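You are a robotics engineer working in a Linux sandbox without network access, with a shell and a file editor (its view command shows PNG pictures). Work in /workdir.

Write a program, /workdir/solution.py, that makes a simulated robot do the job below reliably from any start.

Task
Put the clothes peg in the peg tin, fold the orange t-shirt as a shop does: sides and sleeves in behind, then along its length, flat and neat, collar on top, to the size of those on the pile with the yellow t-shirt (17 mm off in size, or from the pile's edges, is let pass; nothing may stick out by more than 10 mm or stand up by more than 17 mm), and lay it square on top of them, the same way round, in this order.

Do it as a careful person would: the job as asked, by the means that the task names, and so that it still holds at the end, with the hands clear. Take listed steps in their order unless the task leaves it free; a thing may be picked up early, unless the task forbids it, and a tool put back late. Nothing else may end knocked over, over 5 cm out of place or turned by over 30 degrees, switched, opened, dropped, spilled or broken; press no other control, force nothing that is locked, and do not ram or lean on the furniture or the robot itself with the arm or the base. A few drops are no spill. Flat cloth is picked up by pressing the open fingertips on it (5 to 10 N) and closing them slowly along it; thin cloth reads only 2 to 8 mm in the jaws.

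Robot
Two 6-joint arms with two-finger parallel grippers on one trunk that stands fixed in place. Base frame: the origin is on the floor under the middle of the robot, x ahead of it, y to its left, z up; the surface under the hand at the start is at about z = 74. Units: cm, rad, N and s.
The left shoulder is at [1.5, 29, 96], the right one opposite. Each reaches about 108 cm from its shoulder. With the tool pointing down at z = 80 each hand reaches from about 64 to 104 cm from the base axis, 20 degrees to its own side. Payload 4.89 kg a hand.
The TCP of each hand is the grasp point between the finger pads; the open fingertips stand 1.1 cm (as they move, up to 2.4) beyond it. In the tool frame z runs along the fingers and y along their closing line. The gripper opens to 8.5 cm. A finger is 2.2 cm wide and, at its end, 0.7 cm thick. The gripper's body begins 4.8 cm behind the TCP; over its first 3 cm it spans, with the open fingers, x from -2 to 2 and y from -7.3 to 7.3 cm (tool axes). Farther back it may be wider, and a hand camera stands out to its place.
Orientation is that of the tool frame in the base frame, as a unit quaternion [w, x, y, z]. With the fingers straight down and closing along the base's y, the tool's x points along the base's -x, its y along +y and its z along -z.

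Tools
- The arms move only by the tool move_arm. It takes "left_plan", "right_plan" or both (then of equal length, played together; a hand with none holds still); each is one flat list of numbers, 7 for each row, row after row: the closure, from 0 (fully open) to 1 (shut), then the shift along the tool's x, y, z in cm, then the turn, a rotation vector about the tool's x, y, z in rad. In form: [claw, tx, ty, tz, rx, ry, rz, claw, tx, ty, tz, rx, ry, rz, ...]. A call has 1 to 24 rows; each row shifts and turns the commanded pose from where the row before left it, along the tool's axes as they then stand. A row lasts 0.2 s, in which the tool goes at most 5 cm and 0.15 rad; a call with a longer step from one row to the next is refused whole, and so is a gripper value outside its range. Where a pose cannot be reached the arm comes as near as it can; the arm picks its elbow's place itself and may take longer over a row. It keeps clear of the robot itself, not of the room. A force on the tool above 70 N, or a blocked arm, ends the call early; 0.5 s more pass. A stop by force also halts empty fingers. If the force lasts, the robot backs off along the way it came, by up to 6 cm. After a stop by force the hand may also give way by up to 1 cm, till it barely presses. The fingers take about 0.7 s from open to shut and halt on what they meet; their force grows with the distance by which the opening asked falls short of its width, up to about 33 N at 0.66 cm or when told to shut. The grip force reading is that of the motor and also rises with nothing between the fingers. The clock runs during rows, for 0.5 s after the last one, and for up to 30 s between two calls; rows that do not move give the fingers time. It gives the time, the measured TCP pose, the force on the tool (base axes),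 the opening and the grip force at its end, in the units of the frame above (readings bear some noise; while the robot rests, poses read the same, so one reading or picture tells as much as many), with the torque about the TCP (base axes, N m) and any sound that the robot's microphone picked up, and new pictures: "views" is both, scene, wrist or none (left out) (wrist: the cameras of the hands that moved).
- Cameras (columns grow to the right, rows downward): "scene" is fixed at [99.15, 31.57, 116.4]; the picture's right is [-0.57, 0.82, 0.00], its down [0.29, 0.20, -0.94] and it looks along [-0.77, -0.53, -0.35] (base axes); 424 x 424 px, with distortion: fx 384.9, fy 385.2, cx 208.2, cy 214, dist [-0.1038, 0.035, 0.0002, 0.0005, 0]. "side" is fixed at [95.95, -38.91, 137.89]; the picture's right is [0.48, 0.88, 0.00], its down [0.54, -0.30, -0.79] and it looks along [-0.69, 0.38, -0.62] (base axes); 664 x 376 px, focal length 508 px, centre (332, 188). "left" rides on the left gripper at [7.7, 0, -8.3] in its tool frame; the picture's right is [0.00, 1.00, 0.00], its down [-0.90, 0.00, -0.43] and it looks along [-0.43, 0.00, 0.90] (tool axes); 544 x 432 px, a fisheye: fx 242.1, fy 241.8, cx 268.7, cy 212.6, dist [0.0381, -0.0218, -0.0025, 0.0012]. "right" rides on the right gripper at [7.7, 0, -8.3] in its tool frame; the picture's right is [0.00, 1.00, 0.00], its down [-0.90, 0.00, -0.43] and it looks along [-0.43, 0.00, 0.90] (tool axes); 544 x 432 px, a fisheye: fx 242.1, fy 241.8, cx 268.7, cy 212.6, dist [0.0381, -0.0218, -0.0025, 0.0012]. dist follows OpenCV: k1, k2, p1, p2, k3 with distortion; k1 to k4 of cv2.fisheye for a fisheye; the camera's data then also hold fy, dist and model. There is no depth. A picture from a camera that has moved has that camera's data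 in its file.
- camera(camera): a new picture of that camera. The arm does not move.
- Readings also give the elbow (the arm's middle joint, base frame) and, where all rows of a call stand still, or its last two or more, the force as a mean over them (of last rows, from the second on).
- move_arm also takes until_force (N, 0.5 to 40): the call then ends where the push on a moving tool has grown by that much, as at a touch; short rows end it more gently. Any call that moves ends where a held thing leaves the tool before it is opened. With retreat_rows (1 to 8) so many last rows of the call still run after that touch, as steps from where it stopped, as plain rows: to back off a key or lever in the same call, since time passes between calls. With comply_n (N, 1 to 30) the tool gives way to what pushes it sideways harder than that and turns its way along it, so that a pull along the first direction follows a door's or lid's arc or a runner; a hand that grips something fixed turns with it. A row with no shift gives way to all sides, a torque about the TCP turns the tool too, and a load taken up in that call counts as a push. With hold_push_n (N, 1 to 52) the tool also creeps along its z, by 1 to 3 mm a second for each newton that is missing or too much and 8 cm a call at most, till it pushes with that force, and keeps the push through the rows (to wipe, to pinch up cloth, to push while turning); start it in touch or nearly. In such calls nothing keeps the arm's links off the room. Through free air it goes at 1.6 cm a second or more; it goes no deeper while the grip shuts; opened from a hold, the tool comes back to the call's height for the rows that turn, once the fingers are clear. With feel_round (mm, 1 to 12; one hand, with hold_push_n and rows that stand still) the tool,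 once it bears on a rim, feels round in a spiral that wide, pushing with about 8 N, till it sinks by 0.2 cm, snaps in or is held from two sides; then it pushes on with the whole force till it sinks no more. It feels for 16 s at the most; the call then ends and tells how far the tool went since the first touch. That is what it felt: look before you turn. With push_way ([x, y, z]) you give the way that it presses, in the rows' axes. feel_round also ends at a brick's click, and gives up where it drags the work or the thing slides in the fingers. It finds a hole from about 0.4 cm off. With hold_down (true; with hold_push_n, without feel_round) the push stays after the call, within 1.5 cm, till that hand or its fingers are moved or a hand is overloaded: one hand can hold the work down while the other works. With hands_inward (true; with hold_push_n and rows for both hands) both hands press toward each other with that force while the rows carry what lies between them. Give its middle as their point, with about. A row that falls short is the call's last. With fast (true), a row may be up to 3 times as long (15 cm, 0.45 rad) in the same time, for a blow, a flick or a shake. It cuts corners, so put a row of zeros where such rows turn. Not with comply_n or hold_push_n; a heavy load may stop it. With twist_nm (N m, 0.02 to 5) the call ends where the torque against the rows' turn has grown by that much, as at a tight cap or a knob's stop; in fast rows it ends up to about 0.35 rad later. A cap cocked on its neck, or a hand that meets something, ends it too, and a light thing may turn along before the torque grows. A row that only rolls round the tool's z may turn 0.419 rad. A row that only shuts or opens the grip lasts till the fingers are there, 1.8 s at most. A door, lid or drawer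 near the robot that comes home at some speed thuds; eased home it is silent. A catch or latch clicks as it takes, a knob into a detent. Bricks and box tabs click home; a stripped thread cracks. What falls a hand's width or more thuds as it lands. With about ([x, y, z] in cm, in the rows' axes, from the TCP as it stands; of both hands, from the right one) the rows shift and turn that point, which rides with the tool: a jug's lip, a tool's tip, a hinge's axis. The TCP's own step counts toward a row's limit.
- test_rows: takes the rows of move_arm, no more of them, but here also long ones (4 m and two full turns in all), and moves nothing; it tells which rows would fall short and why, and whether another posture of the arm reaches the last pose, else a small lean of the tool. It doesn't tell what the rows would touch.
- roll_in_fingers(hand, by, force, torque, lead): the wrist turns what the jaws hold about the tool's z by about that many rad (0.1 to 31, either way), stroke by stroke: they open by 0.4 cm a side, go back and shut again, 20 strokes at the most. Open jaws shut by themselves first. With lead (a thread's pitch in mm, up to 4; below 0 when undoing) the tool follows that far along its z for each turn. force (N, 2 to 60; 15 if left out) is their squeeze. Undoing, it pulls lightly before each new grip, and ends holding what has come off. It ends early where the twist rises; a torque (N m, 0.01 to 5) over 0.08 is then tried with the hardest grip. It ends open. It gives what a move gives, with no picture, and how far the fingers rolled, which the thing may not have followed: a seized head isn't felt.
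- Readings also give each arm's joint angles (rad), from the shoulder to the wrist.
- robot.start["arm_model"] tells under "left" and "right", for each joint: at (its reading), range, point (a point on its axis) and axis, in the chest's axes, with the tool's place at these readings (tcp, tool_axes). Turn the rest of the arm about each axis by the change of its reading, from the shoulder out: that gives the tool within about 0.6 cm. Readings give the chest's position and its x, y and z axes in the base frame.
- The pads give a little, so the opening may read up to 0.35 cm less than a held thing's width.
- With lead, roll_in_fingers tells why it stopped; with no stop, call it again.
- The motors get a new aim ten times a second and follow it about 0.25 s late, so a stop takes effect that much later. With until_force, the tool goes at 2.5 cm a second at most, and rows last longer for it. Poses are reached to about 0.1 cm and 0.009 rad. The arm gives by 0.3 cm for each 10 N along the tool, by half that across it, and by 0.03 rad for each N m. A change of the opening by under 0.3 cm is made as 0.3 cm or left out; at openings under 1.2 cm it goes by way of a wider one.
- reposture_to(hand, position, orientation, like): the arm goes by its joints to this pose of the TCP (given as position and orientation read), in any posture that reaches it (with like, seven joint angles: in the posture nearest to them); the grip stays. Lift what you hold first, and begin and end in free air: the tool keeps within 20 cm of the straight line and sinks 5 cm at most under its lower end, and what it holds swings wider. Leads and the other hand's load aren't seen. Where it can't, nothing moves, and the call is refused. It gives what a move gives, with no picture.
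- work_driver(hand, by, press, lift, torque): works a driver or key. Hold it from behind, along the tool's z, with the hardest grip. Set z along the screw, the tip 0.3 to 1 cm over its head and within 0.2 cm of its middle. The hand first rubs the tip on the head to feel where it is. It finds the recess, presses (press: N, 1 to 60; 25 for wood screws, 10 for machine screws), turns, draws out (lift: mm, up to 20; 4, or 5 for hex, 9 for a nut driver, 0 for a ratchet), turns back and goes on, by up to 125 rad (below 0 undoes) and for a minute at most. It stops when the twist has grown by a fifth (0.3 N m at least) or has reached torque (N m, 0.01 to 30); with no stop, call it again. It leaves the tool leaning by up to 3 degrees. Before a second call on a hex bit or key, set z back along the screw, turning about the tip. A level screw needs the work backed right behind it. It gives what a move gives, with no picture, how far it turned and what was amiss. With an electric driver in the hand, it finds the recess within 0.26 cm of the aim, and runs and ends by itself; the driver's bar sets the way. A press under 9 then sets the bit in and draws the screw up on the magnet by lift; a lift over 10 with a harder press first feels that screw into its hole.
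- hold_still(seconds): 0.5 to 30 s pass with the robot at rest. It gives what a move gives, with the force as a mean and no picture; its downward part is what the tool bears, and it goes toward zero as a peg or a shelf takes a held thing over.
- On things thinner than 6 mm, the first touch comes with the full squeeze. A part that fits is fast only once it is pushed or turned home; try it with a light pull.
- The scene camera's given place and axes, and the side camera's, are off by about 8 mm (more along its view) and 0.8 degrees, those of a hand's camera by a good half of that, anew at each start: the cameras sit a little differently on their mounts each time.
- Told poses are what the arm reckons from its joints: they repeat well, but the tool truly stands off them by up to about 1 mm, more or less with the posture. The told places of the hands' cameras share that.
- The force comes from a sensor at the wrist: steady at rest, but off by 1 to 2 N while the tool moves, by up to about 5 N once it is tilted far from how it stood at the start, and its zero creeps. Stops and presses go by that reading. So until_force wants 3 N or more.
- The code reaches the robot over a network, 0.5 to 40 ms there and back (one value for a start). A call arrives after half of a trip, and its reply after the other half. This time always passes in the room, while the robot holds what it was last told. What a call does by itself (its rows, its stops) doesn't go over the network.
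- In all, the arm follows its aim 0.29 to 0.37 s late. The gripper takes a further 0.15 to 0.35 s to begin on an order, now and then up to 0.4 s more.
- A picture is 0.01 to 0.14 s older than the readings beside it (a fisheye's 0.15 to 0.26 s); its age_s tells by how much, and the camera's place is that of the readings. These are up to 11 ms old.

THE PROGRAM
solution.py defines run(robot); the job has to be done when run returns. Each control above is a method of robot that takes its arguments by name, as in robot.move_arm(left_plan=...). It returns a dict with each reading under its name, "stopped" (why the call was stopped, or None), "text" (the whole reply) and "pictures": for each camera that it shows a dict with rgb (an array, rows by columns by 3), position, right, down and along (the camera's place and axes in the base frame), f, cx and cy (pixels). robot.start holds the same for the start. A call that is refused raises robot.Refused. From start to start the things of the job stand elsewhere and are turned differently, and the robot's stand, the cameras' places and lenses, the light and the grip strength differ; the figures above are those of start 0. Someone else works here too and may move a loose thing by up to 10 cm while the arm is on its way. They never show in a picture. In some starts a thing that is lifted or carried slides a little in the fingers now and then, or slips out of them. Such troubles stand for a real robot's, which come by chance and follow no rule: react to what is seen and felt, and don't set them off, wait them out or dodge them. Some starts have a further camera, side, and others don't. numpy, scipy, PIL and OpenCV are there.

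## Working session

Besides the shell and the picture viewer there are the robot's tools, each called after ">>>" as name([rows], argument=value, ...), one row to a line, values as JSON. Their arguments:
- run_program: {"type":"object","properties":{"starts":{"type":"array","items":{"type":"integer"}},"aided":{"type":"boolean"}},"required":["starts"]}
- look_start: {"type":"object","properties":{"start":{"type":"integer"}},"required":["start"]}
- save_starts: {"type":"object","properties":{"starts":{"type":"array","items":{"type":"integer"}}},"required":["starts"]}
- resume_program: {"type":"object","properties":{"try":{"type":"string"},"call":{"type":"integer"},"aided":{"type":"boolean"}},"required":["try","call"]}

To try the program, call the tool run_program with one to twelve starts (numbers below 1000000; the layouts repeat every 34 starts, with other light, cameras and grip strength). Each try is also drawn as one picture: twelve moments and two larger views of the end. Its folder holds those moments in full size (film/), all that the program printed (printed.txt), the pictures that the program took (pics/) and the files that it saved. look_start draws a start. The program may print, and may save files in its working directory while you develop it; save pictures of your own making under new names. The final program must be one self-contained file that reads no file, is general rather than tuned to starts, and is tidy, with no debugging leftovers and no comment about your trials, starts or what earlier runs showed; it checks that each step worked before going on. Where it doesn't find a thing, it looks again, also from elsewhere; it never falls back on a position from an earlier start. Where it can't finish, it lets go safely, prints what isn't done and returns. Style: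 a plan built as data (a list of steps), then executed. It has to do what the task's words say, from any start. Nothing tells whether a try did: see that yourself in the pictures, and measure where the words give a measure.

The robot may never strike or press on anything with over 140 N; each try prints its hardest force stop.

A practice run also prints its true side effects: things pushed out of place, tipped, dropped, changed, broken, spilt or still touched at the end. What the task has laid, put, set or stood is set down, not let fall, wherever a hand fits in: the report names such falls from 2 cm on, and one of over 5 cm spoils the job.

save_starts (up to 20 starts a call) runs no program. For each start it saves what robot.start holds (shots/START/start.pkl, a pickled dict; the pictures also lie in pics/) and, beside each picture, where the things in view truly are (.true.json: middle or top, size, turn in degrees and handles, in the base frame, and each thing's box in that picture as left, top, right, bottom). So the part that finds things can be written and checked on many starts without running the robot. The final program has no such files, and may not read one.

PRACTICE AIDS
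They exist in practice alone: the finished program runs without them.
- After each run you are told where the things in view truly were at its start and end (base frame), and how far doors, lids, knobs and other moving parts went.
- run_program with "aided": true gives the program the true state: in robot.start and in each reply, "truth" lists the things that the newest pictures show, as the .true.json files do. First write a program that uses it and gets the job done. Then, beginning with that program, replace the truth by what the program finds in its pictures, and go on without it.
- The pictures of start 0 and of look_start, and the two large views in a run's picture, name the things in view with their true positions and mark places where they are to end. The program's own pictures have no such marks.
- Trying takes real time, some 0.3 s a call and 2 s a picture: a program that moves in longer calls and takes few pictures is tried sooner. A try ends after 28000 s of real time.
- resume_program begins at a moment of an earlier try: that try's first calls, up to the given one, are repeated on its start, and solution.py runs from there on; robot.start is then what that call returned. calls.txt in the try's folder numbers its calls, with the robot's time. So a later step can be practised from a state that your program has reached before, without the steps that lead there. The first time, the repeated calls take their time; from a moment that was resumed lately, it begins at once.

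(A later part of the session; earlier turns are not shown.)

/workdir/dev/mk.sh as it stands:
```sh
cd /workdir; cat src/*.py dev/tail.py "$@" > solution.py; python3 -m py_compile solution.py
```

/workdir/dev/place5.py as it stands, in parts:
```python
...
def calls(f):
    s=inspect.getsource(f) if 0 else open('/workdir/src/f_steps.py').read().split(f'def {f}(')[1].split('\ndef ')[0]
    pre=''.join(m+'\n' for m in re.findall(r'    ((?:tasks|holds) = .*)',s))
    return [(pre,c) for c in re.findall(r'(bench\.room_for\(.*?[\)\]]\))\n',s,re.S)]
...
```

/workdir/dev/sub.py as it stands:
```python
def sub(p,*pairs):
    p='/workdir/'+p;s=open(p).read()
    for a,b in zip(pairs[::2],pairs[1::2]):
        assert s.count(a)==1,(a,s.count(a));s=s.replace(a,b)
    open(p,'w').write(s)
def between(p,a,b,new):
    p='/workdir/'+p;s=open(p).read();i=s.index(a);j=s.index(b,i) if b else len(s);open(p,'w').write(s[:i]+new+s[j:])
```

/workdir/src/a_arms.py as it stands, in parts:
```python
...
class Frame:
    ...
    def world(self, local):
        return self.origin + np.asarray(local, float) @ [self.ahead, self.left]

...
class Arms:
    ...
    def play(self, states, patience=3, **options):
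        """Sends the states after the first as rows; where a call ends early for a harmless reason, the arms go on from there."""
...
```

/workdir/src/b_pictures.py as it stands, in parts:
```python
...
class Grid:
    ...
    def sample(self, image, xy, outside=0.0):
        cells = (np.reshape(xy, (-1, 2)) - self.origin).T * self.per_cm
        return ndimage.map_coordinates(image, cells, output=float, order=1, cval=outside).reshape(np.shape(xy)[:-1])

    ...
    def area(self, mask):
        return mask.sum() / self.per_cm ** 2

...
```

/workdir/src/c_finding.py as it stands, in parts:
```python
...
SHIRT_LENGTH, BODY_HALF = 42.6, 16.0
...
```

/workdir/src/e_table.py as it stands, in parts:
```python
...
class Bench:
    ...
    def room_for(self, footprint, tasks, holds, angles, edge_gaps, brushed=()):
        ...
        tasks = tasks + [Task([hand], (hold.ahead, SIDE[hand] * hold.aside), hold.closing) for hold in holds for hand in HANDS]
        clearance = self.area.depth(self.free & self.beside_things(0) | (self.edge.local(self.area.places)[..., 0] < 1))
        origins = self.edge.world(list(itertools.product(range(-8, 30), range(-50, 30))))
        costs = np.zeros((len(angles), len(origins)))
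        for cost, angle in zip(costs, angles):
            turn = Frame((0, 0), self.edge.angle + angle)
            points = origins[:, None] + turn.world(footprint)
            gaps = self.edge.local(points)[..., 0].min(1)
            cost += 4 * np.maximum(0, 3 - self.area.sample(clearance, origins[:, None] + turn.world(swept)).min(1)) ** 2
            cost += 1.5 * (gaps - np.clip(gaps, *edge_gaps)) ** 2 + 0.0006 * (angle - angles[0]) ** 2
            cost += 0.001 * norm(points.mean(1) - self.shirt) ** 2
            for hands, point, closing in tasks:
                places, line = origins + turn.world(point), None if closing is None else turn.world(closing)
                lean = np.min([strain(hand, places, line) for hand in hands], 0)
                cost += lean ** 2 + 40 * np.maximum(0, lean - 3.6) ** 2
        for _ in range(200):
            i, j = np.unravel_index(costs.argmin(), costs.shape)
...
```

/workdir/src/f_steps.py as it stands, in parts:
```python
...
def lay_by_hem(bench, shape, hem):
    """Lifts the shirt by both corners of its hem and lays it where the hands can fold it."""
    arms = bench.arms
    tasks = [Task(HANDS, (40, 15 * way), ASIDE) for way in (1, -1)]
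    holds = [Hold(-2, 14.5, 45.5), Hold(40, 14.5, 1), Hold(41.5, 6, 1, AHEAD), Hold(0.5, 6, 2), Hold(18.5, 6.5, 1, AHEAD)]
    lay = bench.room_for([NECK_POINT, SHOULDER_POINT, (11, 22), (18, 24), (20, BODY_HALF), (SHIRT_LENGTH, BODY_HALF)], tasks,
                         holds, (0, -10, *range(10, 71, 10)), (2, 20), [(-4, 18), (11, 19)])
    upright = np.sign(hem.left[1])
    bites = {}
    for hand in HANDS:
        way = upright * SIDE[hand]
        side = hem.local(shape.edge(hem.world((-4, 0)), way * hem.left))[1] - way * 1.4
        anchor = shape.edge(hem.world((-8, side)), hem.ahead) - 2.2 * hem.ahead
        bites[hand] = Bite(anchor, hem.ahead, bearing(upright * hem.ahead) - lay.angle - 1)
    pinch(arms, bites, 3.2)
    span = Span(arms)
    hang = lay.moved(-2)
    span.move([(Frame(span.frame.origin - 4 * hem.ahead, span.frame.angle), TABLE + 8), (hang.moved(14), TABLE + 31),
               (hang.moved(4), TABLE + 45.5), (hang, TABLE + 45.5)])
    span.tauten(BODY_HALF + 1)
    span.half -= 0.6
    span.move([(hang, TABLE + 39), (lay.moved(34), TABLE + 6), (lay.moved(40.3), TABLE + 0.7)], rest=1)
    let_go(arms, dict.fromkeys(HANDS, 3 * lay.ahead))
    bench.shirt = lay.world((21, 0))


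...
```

View /workdir/dev/m.jpg

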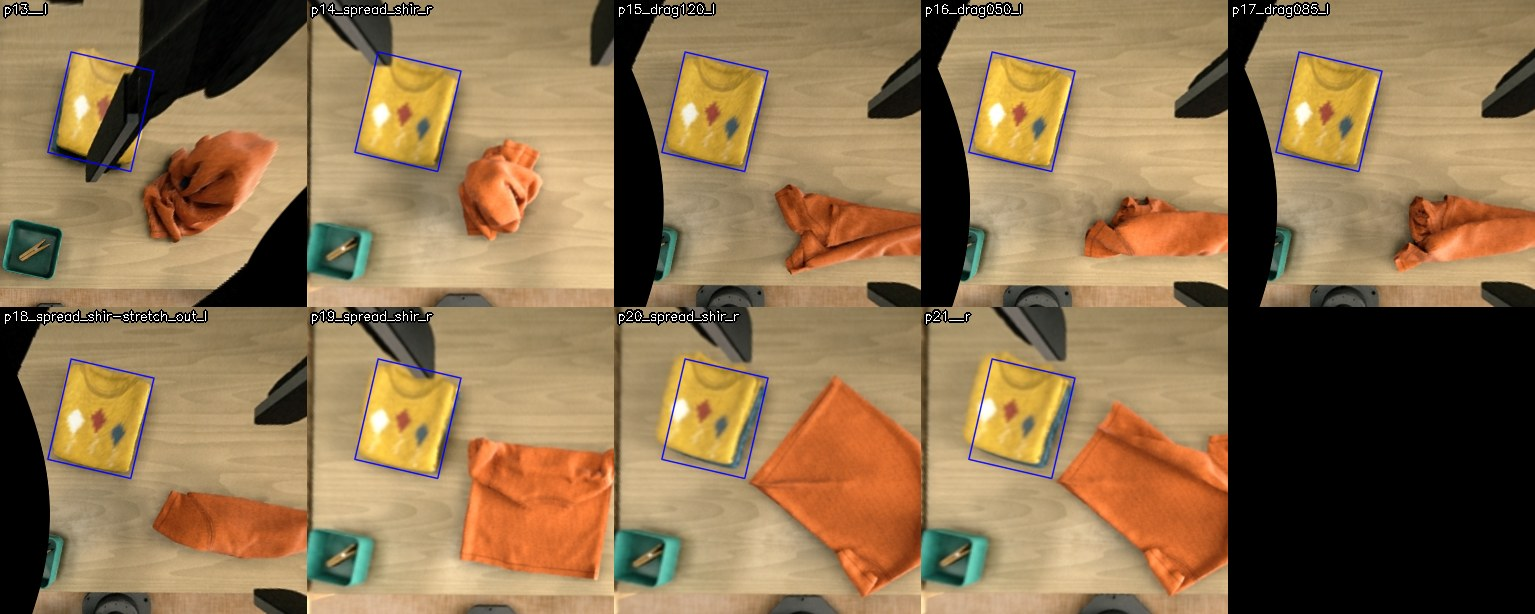

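```bash
cd /workdir && python3 dev/place5.py $(cat /tmp/lays.txt) 051_start322 > /tmp/pl_a.txt; python3 - <<'E'
import sys;sys.path.insert(0,'/workdir/dev')
from sub import *
sub('src/f_steps.py','(20, BODY_HALF), (SHIRT_LENGTH, BODY_HALF)], tasks','(20, BODY_HALF), (45.5, BODY_HALF)], tasks')
sub('src/e_table.py','cost += 4 * np.maximum(0, 3 - self.area.sample(clearance, origins[:, None] + turn.world(swept)).min(1)) ** 2','cost += 2 * np.maximum(0, 3 - self.area.sample(clearance, origins[:, None] + turn.world(swept)).min(1)) ** 3')
E
python3 dev/place5.py $(cat /tmp/lays.txt) 051_start322 > /tmp/pl_b.txt; paste -d'\n' /tmp/pl_a.txt /tmp/pl_b.txt | awk 'NR%2{a=$0;k=$1$2$3$4$5$6$7$8$9$10;next}{k2=$1$2$3$4$5$6$7$8$9$10; if(k!=k2){print a;print $0}}'
```

```text
0 [ 54. -13.]-90 [ 37. -38.]10 [ 45. -39.]20 [[(0, 20), (0, 0)], [(0, 0), (0, 0)]] 2.8
0 [ 54. -13.]-90 [ 37. -38.]10 [ 46. -38.]20 [[(0, 20), (0, 0)], [(0, 0), (0, 0)]] 2.6
2 [ 55. -13.]-90 [ 34. -30.]0 [ 48. -48.]40 [[(0, 4), (0, 0)], [(0, 4), (0, 4)]] 3.5
2 [ 56. -13.]-90 [ 35. -32.]5 [ 46. -45.]20 [[(0, 36), (0, 0)], [(0, 8), (0, 0)]] 2.8
3 [ 44. -19.]-80 [ 24. -31.]-5 [ 39. -33.]10 [[(0, 16), (0, 0)], [(0, 0), (0, 0)]] 2.4
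3 [ 44. -18.]-80 [ 24. -31.]-5 [ 39. -33.]10 [[(0, 16), (0, 0)], [(0, 0), (0, 0)]] 3.8
5 [51. -9.]-90 [ 31. -28.]5 [ 46. -33.]20 [[(0, 16), (0, 0)], [(0, 0), (0, 0)]] 2.4
5 [51. -9.]-90 [ 31. -28.]5 [ 44. -33.]20 [[(0, 12), (0, 0)], [(0, 0), (0, 0)]] 4.0
6 [55. -3.]-90 [ 36. -23.]5 [ 53. -40.]60 [[(0, 4), (0, 4)], [(0, 4), (0, 8)]] 2.8
6 [55. -3.]-90 [ 36. -23.]5 [ 42. -19.]0 [[(8, 20), (0, 0)], [(0, 0), (0, 0)]] 3.4
7 [ 50. -15.]-90 [ 32. -38.]10 [ 45. -40.]20 [[(8, 20), (0, 0)], [(0, 0), (0, 0)]] 2.3
7 [ 50. -15.]-90 [ 32. -38.]10 [ 46. -39.]20 [[(0, 24), (0, 0)], [(0, 0), (0, 0)]] 3.2
8 [71.  0.]-90 [ 50. -17.]-5 [ 61. -34.]40 [[(0, 24), (16, 24)], [(0, 0), (0, 0)]] 2.2
8 [71.  0.]-90 [ 50. -17.]-5 [ 61. -35.]40 [[(0, 24), (16, 24)], [(0, 0), (0, 0)]] 2.4
9 [ 49. -15.]-90 [ 32. -37.]10 [ 41. -35.]10 [[(8, 24), (0, 0)], [(0, 0), (0, 0)]] 2.2
9 [ 49. -14.]-90 [ 32. -37.]10 [ 41. -35.]10 [[(8, 24), (0, 0)], [(0, 0), (0, 0)]] 2.5
11 [ 50. -23.]-89 [ 30. -39.]-4 [ 49. -45.]31 [[(8, 16), (0, 0)], [(0, 4), (0, 0)]] 2.2
11 [ 50. -23.]-89 [ 30. -39.]-4 [ 48. -45.]31 [[(0, 16), (0, 0)], [(0, 0), (0, 4)]] 3.2
14 [ 61. -12.]-90 [ 42. -34.]10 [ 48. -34.]20 [[(0, 20), (0, 0)], [(0, 0), (0, 0)]] 2.5
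14 [ 61. -12.]-90 [ 42. -34.]10 [ 48. -35.]20 [[(8, 20), (0, 0)], [(0, 0), (0, 0)]] 2.4
15 [71.  9.]-90 [50. -7.]-5 [53. -2.]0 [[(16, 24), (-8, 24)], [(0, 0), (0, 0)]] 2.2
15 [70. 10.]-90 [50. -7.]-5 [53. -2.]0 [[(16, 24), (-8, 24)], [(0, 0), (0, 0)]] 2.1
16 [ 64. -14.]-90 [ 45. -28.]-5 [ 59. -48.]50 [[(0, 8), (0, 0)], [(0, 8), (0, 4)]] 2.7
16 [ 65. -14.]-90 [ 44. -28.]-5 [ 55. -46.]30 [[(0, 36), (0, 0)], [(0, 12), (0, 0)]] 1.8
17 [ 54. -14.]-90 [ 37. -37.]10 [ 44. -39.]20 [[(0, 20), (0, 0)], [(0, 0), (0, 0)]] 2.7
17 [ 54. -14.]-90 [ 37. -37.]10 [ 44. -40.]20 [[(0, 20), (0, 0)], [(0, 0), (0, 0)]] 2.4
18 [51. -9.]-90 [ 32. -31.]10 [ 45. -31.]20 [[(0, 8), (0, 0)], [(0, 0), (0, 0)]] 2.8
18 [49. -8.]-90 [ 32. -31.]10 [ 45. -31.]20 [[(0, 8), (0, 0)], [(0, 0), (0, 0)]] 2.8
19 [ 61. -18.]-90 [ 40. -32.]-5 [ 55. -52.]40 [[(0, 24), (0, 0)], [(0, 16), (0, 0)]] 2.4
19 [ 61. -18.]-90 [ 40. -32.]-5 [ 53. -50.]30 [[(8, 36), (0, 0)], [(0, 16), (0, 0)]] 2.3
20 [ 78. -19.]-70 [ 59. -41.]10 [ 69. -52.]50 [[(0, 36), (8, 20)], [(0, 32), (0, 0)]] 1.7
20 [ 78. -19.]-70 [ 59. -41.]10 [ 63. -49.]40 [[(8, 36), (8, 16)], [(0, 24), (0, 0)]] 1.6
21 [ 46. -23.]-91 [ 26. -37.]-6 [ 37. -43.]9 [[(8, 32), (0, 0)], [(0, 0), (0, 0)]] 2.6
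21 [ 46. -23.]-91 [ 26. -37.]-6 [ 38. -43.]9 [[(8, 36), (0, 0)], [(0, 0), (0, 0)]] 2.1
22 [ 44. -18.]-81 [ 26. -31.]-6 [ 48. -40.]29 [[(0, 16), (0, 0)], [(0, 0), (0, 0)]] 2.6
22 [ 46. -17.]-91 [ 26. -31.]-6 [ 49. -39.]29 [[(0, 16), (0, 0)], [(0, 0), (0, 0)]] 2.9
23 [ 46. -17.]-90 [ 24. -33.]-5 [ 40. -36.]20 [[(0, 8), (0, 0)], [(0, 0), (0, 0)]] 3.6
23 [ 46. -16.]-90 [ 24. -33.]-5 [ 46. -39.]30 [[(0, 4), (0, 0)], [(0, 0), (0, 0)]] 3.6
24 [46. -7.]-90 [ 27. -29.]10 [ 44. -33.]20 [[(0, 12), (0, 0)], [(0, 0), (0, 0)]] 3.8
24 [46. -7.]-90 [ 27. -29.]10 [ 44. -32.]20 [[(0, 8), (0, 0)], [(0, 0), (0, 0)]] 3.4
26 [66. -0.]-90 [ 44. -14.]0 [ 55. -29.]30 [[(0, 12), (16, 12)], [(0, 0), (0, 0)]] 4.0
26 [66. -0.]-90 [ 44. -14.]0 [ 54. -25.]20 [[(8, 20), (16, 20)], [(0, 0), (0, 0)]] 2.3
27 [ 45. -13.]-89 [ 27. -35.]11 [ 49. -39.]31 [[(0, 8), (0, 0)], [(0, 0), (0, 0)]] 3.5
27 [ 45. -12.]-89 [ 27. -35.]11 [ 50. -38.]31 [[(0, 8), (0, 0)], [(0, 0), (0, 0)]] 3.5
28 [ 59. -15.]-90 [ 39. -29.]-5 [ 50. -38.]20 [[(8, 32), (0, 0)], [(0, 0), (0, 0)]] 3.2
28 [ 59. -15.]-90 [ 40. -29.]-5 [ 49. -38.]20 [[(8, 28), (0, 0)], [(0, 0), (0, 0)]] 2.9
29 [ 59. -18.]-89 [ 40. -41.]6 [ 49. -51.]41 [[(0, 12), (0, 0)], [(0, 8), (0, 0)]] 2.6
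29 [ 59. -18.]-89 [ 40. -41.]6 [ 47. -45.]21 [[(8, 36), (0, 0)], [(0, 8), (0, 0)]] 2.6
30 [46. -3.]-90 [ 27. -25.]10 [ 38. -25.]10 [[(0, 4), (0, 0)], [(0, 0), (0, 0)]] 3.1
30 [46. -3.]-90 [ 27. -25.]10 [ 39. -25.]10 [[(0, 4), (0, 0)], [(0, 0), (0, 0)]] 3.5
33 [44. -5.]-81 [ 26. -24.]4 [ 43. -27.]19 [[(0, 0), (0, 0)], [(0, 0), (0, 0)]] 3.0
33 [44. -5.]-81 [ 28. -25.]9 [ 47. -29.]29 [[(0, 0), (0, 0)], [(0, 0), (0, 0)]] 2.9
16 [ 64. -14.]-90 [ 45. -28.]-5 [ 59. -48.]50 [[(0, 8), (0, 0)], [(0, 8), (0, 4)]] 2.6
16 [ 65. -14.]-90 [ 44. -28.]-5 [ 60. -51.]40 [[(0, 32), (0, 4)], [(0, 24), (0, 0)]] 1.6
```

View /workdir/dev/m.jpg

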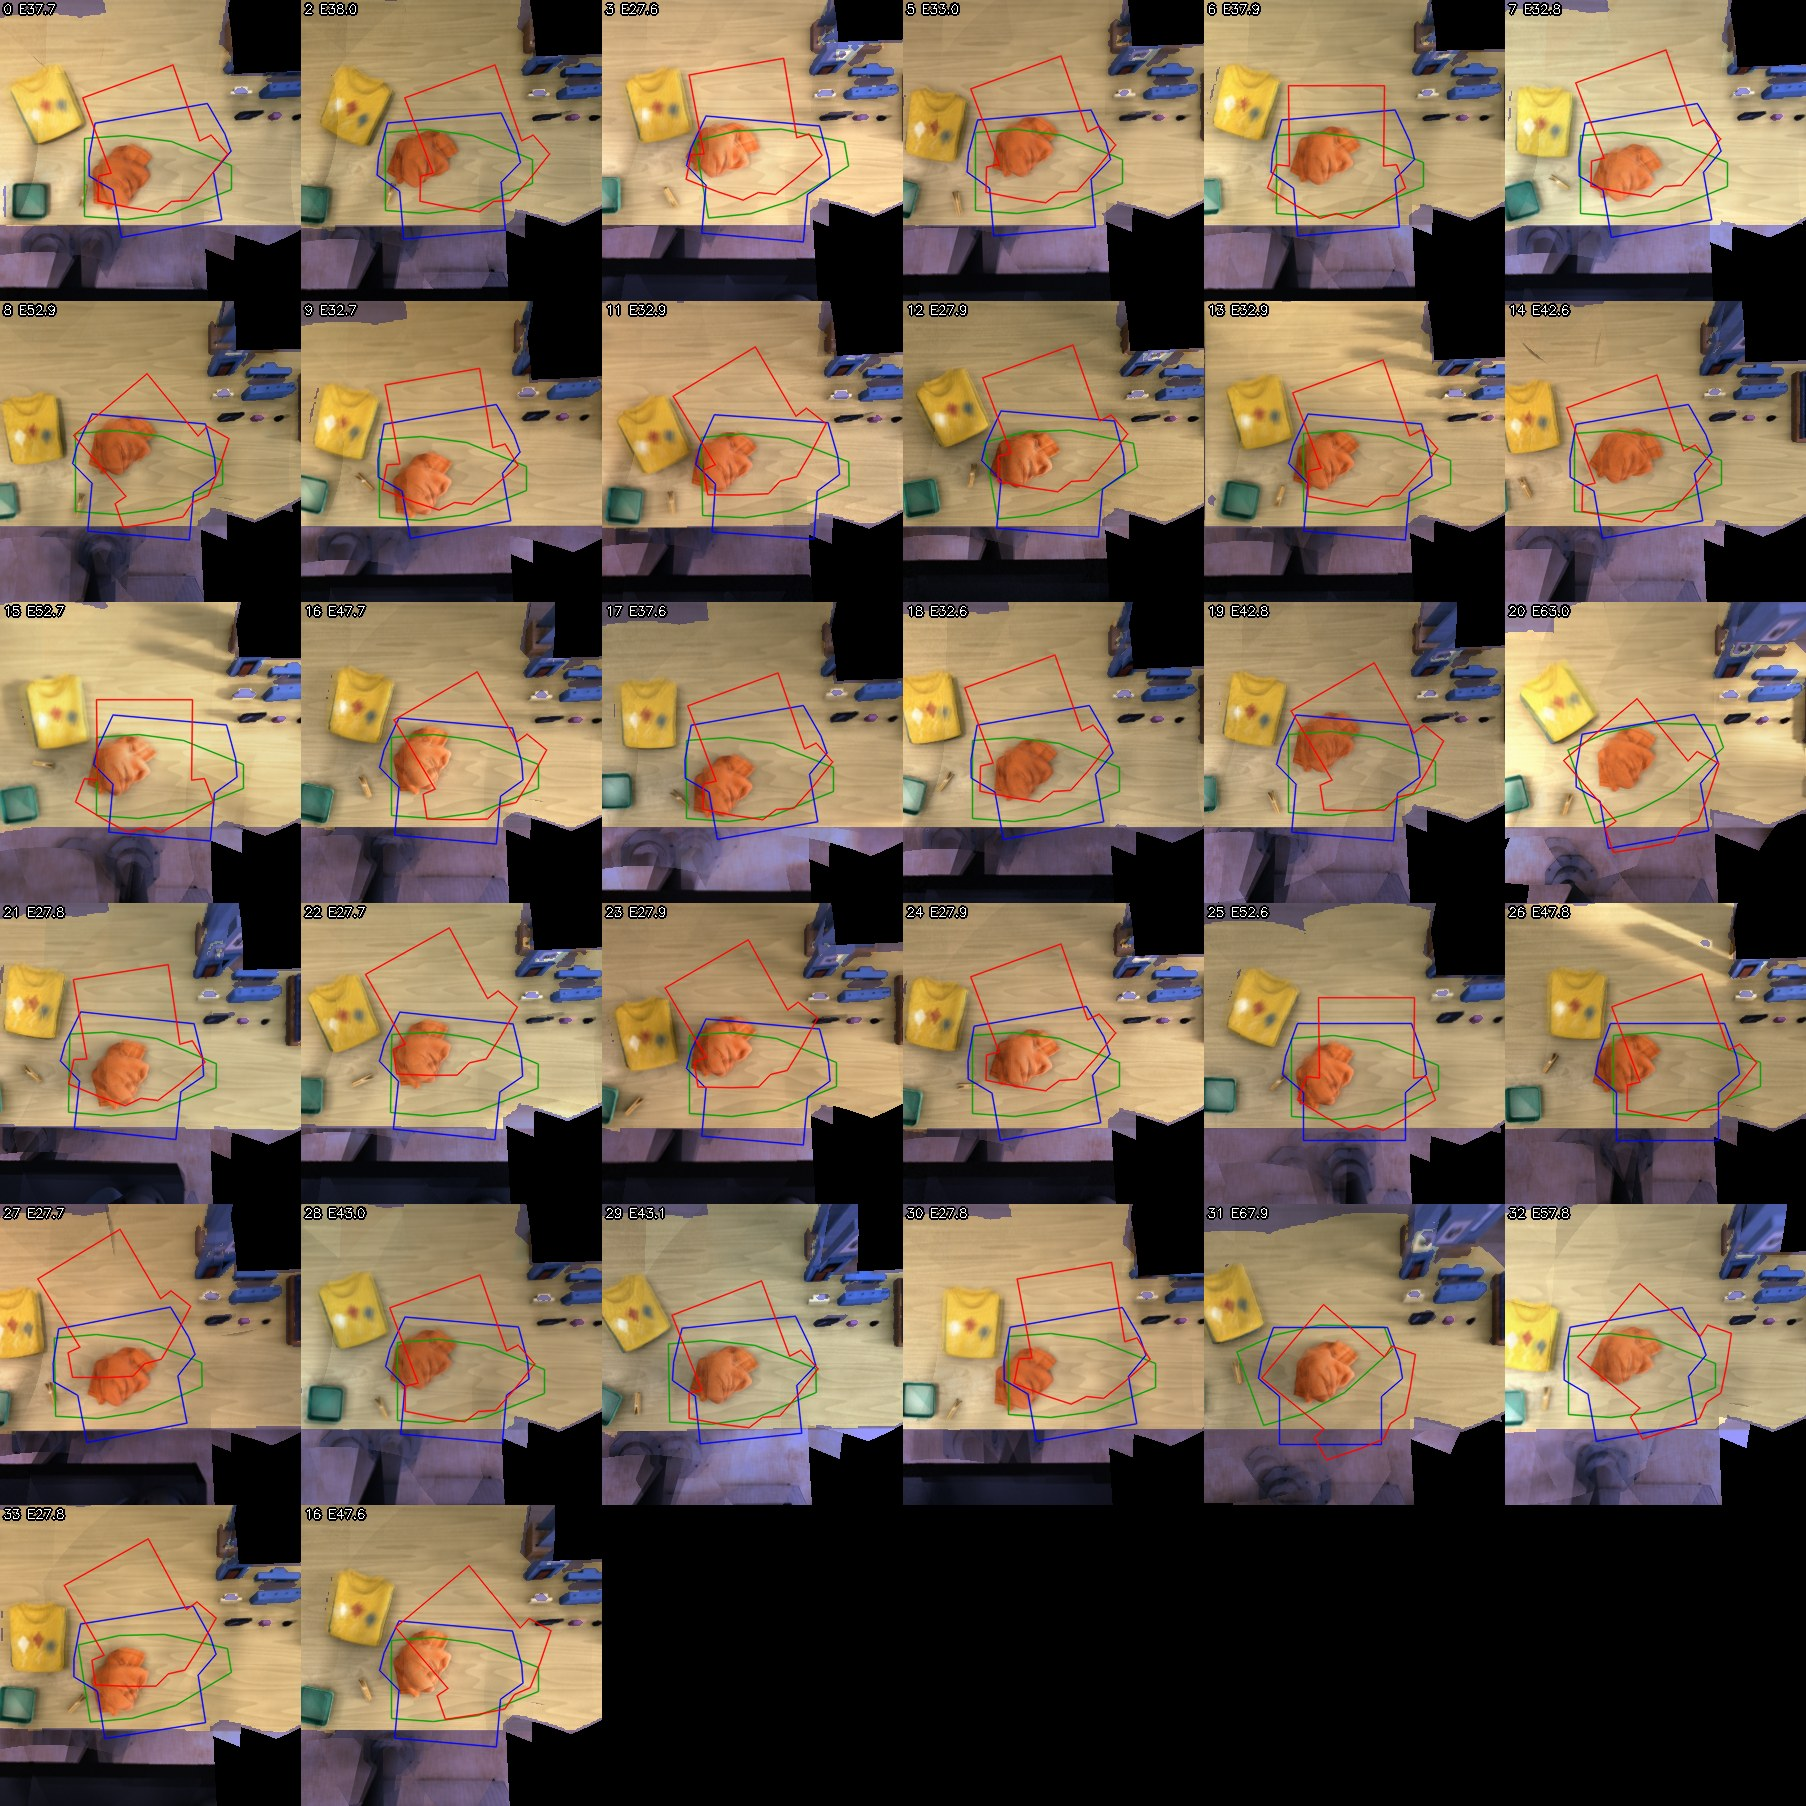

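```bash
cd /workdir && sed -i 's/(20, BODY_HALF), (45.5, BODY_HALF)\], tasks/(20, BODY_HALF), (43.3, BODY_HALF)], tasks/' src/f_steps.py && sed -i 's/holds, (0, -10, \*range(10, 71, 10)), (2, 20)/holds, (0, -10, -5, *range(5, 71, 5)), (2, 20)/' src/f_steps.py && python3 dev/place5.py $(cat /tmp/lays.txt) 051_start322 > /tmp/pl_b.txt; paste -d'|' <(sed 's/.*\(\[[^[]*\]-\?[0-9]* \[\[.*\)/\1/' /tmp/pl_a.txt) <(sed 's/^\([0-9]*\) .*\(\[[^[]*\]-\?[0-9]* \[\[.*\)/ L\1 \2/' /tmp/pl_b.txt)
```

```text
[ 45. -39.]20 [[(0, 20), (0, 0)], [(0, 0), (0, 0)]] 2.8| L0 [ 48. -41.]25 [[(0, 20), (0, 0)], [(0, 0), (0, 0)]] 3.1
[ 48. -48.]40 [[(0, 4), (0, 0)], [(0, 4), (0, 4)]] 3.5| L2 [ 47. -48.]40 [[(0, 4), (0, 0)], [(0, 4), (0, 4)]] 3.3
[ 39. -33.]10 [[(0, 16), (0, 0)], [(0, 0), (0, 0)]] 2.4| L3 [ 39. -33.]10 [[(0, 16), (0, 0)], [(0, 0), (0, 0)]] 2.9
[ 46. -33.]20 [[(0, 16), (0, 0)], [(0, 0), (0, 0)]] 2.4| L5 [ 46. -33.]20 [[(0, 16), (0, 0)], [(0, 0), (0, 0)]] 3.0
[ 53. -40.]60 [[(0, 4), (0, 4)], [(0, 4), (0, 8)]] 2.8| L6 [ 45. -31.]20 [[(0, 12), (0, 0)], [(0, 0), (0, 0)]] 3.6
[ 45. -40.]20 [[(8, 20), (0, 0)], [(0, 0), (0, 0)]] 2.3| L7 [ 44. -40.]20 [[(0, 20), (0, 0)], [(0, 0), (0, 0)]] 4.4
[ 61. -34.]40 [[(0, 24), (16, 24)], [(0, 0), (0, 0)]] 2.2| L8 [ 61. -34.]40 [[(0, 24), (16, 24)], [(0, 0), (0, 0)]] 3.9
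[ 41. -35.]10 [[(8, 24), (0, 0)], [(0, 0), (0, 0)]] 2.2| L9 [ 43. -37.]15 [[(0, 24), (0, 0)], [(0, 0), (0, 0)]] 3.7
[ 49. -45.]31 [[(8, 16), (0, 0)], [(0, 4), (0, 0)]] 2.2| L11 [ 49. -45.]31 [[(8, 16), (0, 0)], [(0, 4), (0, 0)]] 3.2
[ 43. -28.]20 [[(0, 0), (0, 0)], [(0, 0), (0, 0)]] 2.8| L12 [ 46. -29.]25 [[(0, 0), (0, 0)], [(0, 0), (0, 0)]] 4.6
[ 43. -31.]20 [[(0, 4), (0, 0)], [(0, 0), (0, 0)]] 3.0| L13 [ 43. -31.]20 [[(0, 4), (0, 0)], [(0, 0), (0, 0)]] 4.0
[ 48. -34.]20 [[(0, 20), (0, 0)], [(0, 0), (0, 0)]] 2.5| L14 [ 49. -38.]25 [[(8, 16), (0, 0)], [(0, 0), (0, 0)]] 4.5
[53. -2.]0 [[(16, 24), (-8, 24)], [(0, 0), (0, 0)]] 2.2| L15 [53. -2.]0 [[(16, 24), (-8, 24)], [(0, 0), (0, 0)]] 3.5
[ 59. -48.]50 [[(0, 8), (0, 0)], [(0, 8), (0, 4)]] 2.7| L16 [ 57. -47.]35 [[(8, 28), (0, 0)], [(0, 16), (0, 0)]] 2.5
[ 44. -39.]20 [[(0, 20), (0, 0)], [(0, 0), (0, 0)]] 2.7| L17 [ 44. -39.]20 [[(0, 20), (0, 0)], [(0, 0), (0, 0)]] 3.9
[ 45. -31.]20 [[(0, 8), (0, 0)], [(0, 0), (0, 0)]] 2.8| L18 [ 44. -31.]20 [[(0, 8), (0, 0)], [(0, 0), (0, 0)]] 5.1
[ 55. -52.]40 [[(0, 24), (0, 0)], [(0, 16), (0, 0)]] 2.4| L19 [ 52. -50.]35 [[(0, 24), (0, 0)], [(0, 12), (0, 0)]] 4.4
[ 69. -52.]50 [[(0, 36), (8, 20)], [(0, 32), (0, 0)]] 1.7| L20 [ 67. -51.]45 [[(0, 40), (8, 20)], [(0, 32), (0, 0)]] 3.5
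[ 37. -43.]9 [[(8, 32), (0, 0)], [(0, 0), (0, 0)]] 2.6| L21 [ 37. -43.]9 [[(8, 32), (0, 0)], [(0, 0), (0, 0)]] 5.1
[ 48. -40.]29 [[(0, 16), (0, 0)], [(0, 0), (0, 0)]] 2.6| L22 [ 45. -37.]24 [[(0, 12), (0, 0)], [(0, 0), (0, 0)]] 4.9
[ 40. -36.]20 [[(0, 8), (0, 0)], [(0, 0), (0, 0)]] 3.6| L23 [ 37. -36.]15 [[(0, 8), (0, 0)], [(0, 0), (0, 0)]] 5.4
[ 44. -33.]20 [[(0, 12), (0, 0)], [(0, 0), (0, 0)]] 3.8| L24 [ 45. -32.]20 [[(0, 12), (0, 0)], [(0, 0), (0, 0)]] 3.6
[54.  0.]0 [[(8, 32), (-16, 28)], [(0, 0), (0, 0)]] 2.7| L25 [54.  0.]0 [[(8, 32), (-16, 28)], [(0, 0), (0, 0)]] 2.8
[ 55. -29.]30 [[(0, 12), (16, 12)], [(0, 0), (0, 0)]] 4.0| L26 [ 55. -28.]25 [[(0, 20), (16, 20)], [(0, 0), (0, 0)]] 3.6
[ 49. -39.]31 [[(0, 8), (0, 0)], [(0, 0), (0, 0)]] 3.5| L27 [ 51. -41.]36 [[(0, 8), (0, 0)], [(0, 0), (0, 4)]] 4.2
[ 50. -38.]20 [[(8, 32), (0, 0)], [(0, 0), (0, 0)]] 3.2| L28 [ 50. -41.]25 [[(8, 24), (0, 0)], [(0, 4), (0, 0)]] 3.8
[ 49. -51.]41 [[(0, 12), (0, 0)], [(0, 8), (0, 0)]] 2.6| L29 [ 48. -49.]26 [[(0, 36), (0, 0)], [(0, 12), (0, 0)]] 2.7
[ 38. -25.]10 [[(0, 4), (0, 0)], [(0, 0), (0, 0)]] 3.1| L30 [ 39. -25.]10 [[(0, 4), (0, 0)], [(0, 0), (0, 0)]] 4.9
[ 70. -42.]50 [[(0, 24), (24, 28)], [(0, 16), (0, 0)]] 1.9| L31 [ 70. -42.]50 [[(0, 24), (24, 28)], [(0, 16), (0, 0)]] 3.6
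[ 67. -41.]50 [[(-8, 24), (16, 24)], [(0, 8), (0, 0)]] 2.0| L32 [ 66. -40.]45 [[(0, 28), (16, 28)], [(0, 8), (0, 0)]] 4.4
[ 43. -27.]19 [[(0, 0), (0, 0)], [(0, 0), (0, 0)]] 3.0| L33 [ 44. -28.]24 [[(0, 0), (0, 0)], [(0, 0), (0, 0)]] 5.2
[ 59. -48.]50 [[(0, 8), (0, 0)], [(0, 8), (0, 4)]] 2.6| L16 [ 57. -47.]35 [[(8, 28), (0, 0)], [(0, 16), (0, 0)]] 4.3
```

```bash
cd /workdir && cat > dev/x21.py <<'E'
@guarded
def run(robot):
    PLAN0[2]=PLAN0[2]._replace(remedies=[])
    play(robot,most=1)
E
sh dev/mk.sh dev/x21.py
```

```text
(no output)
```

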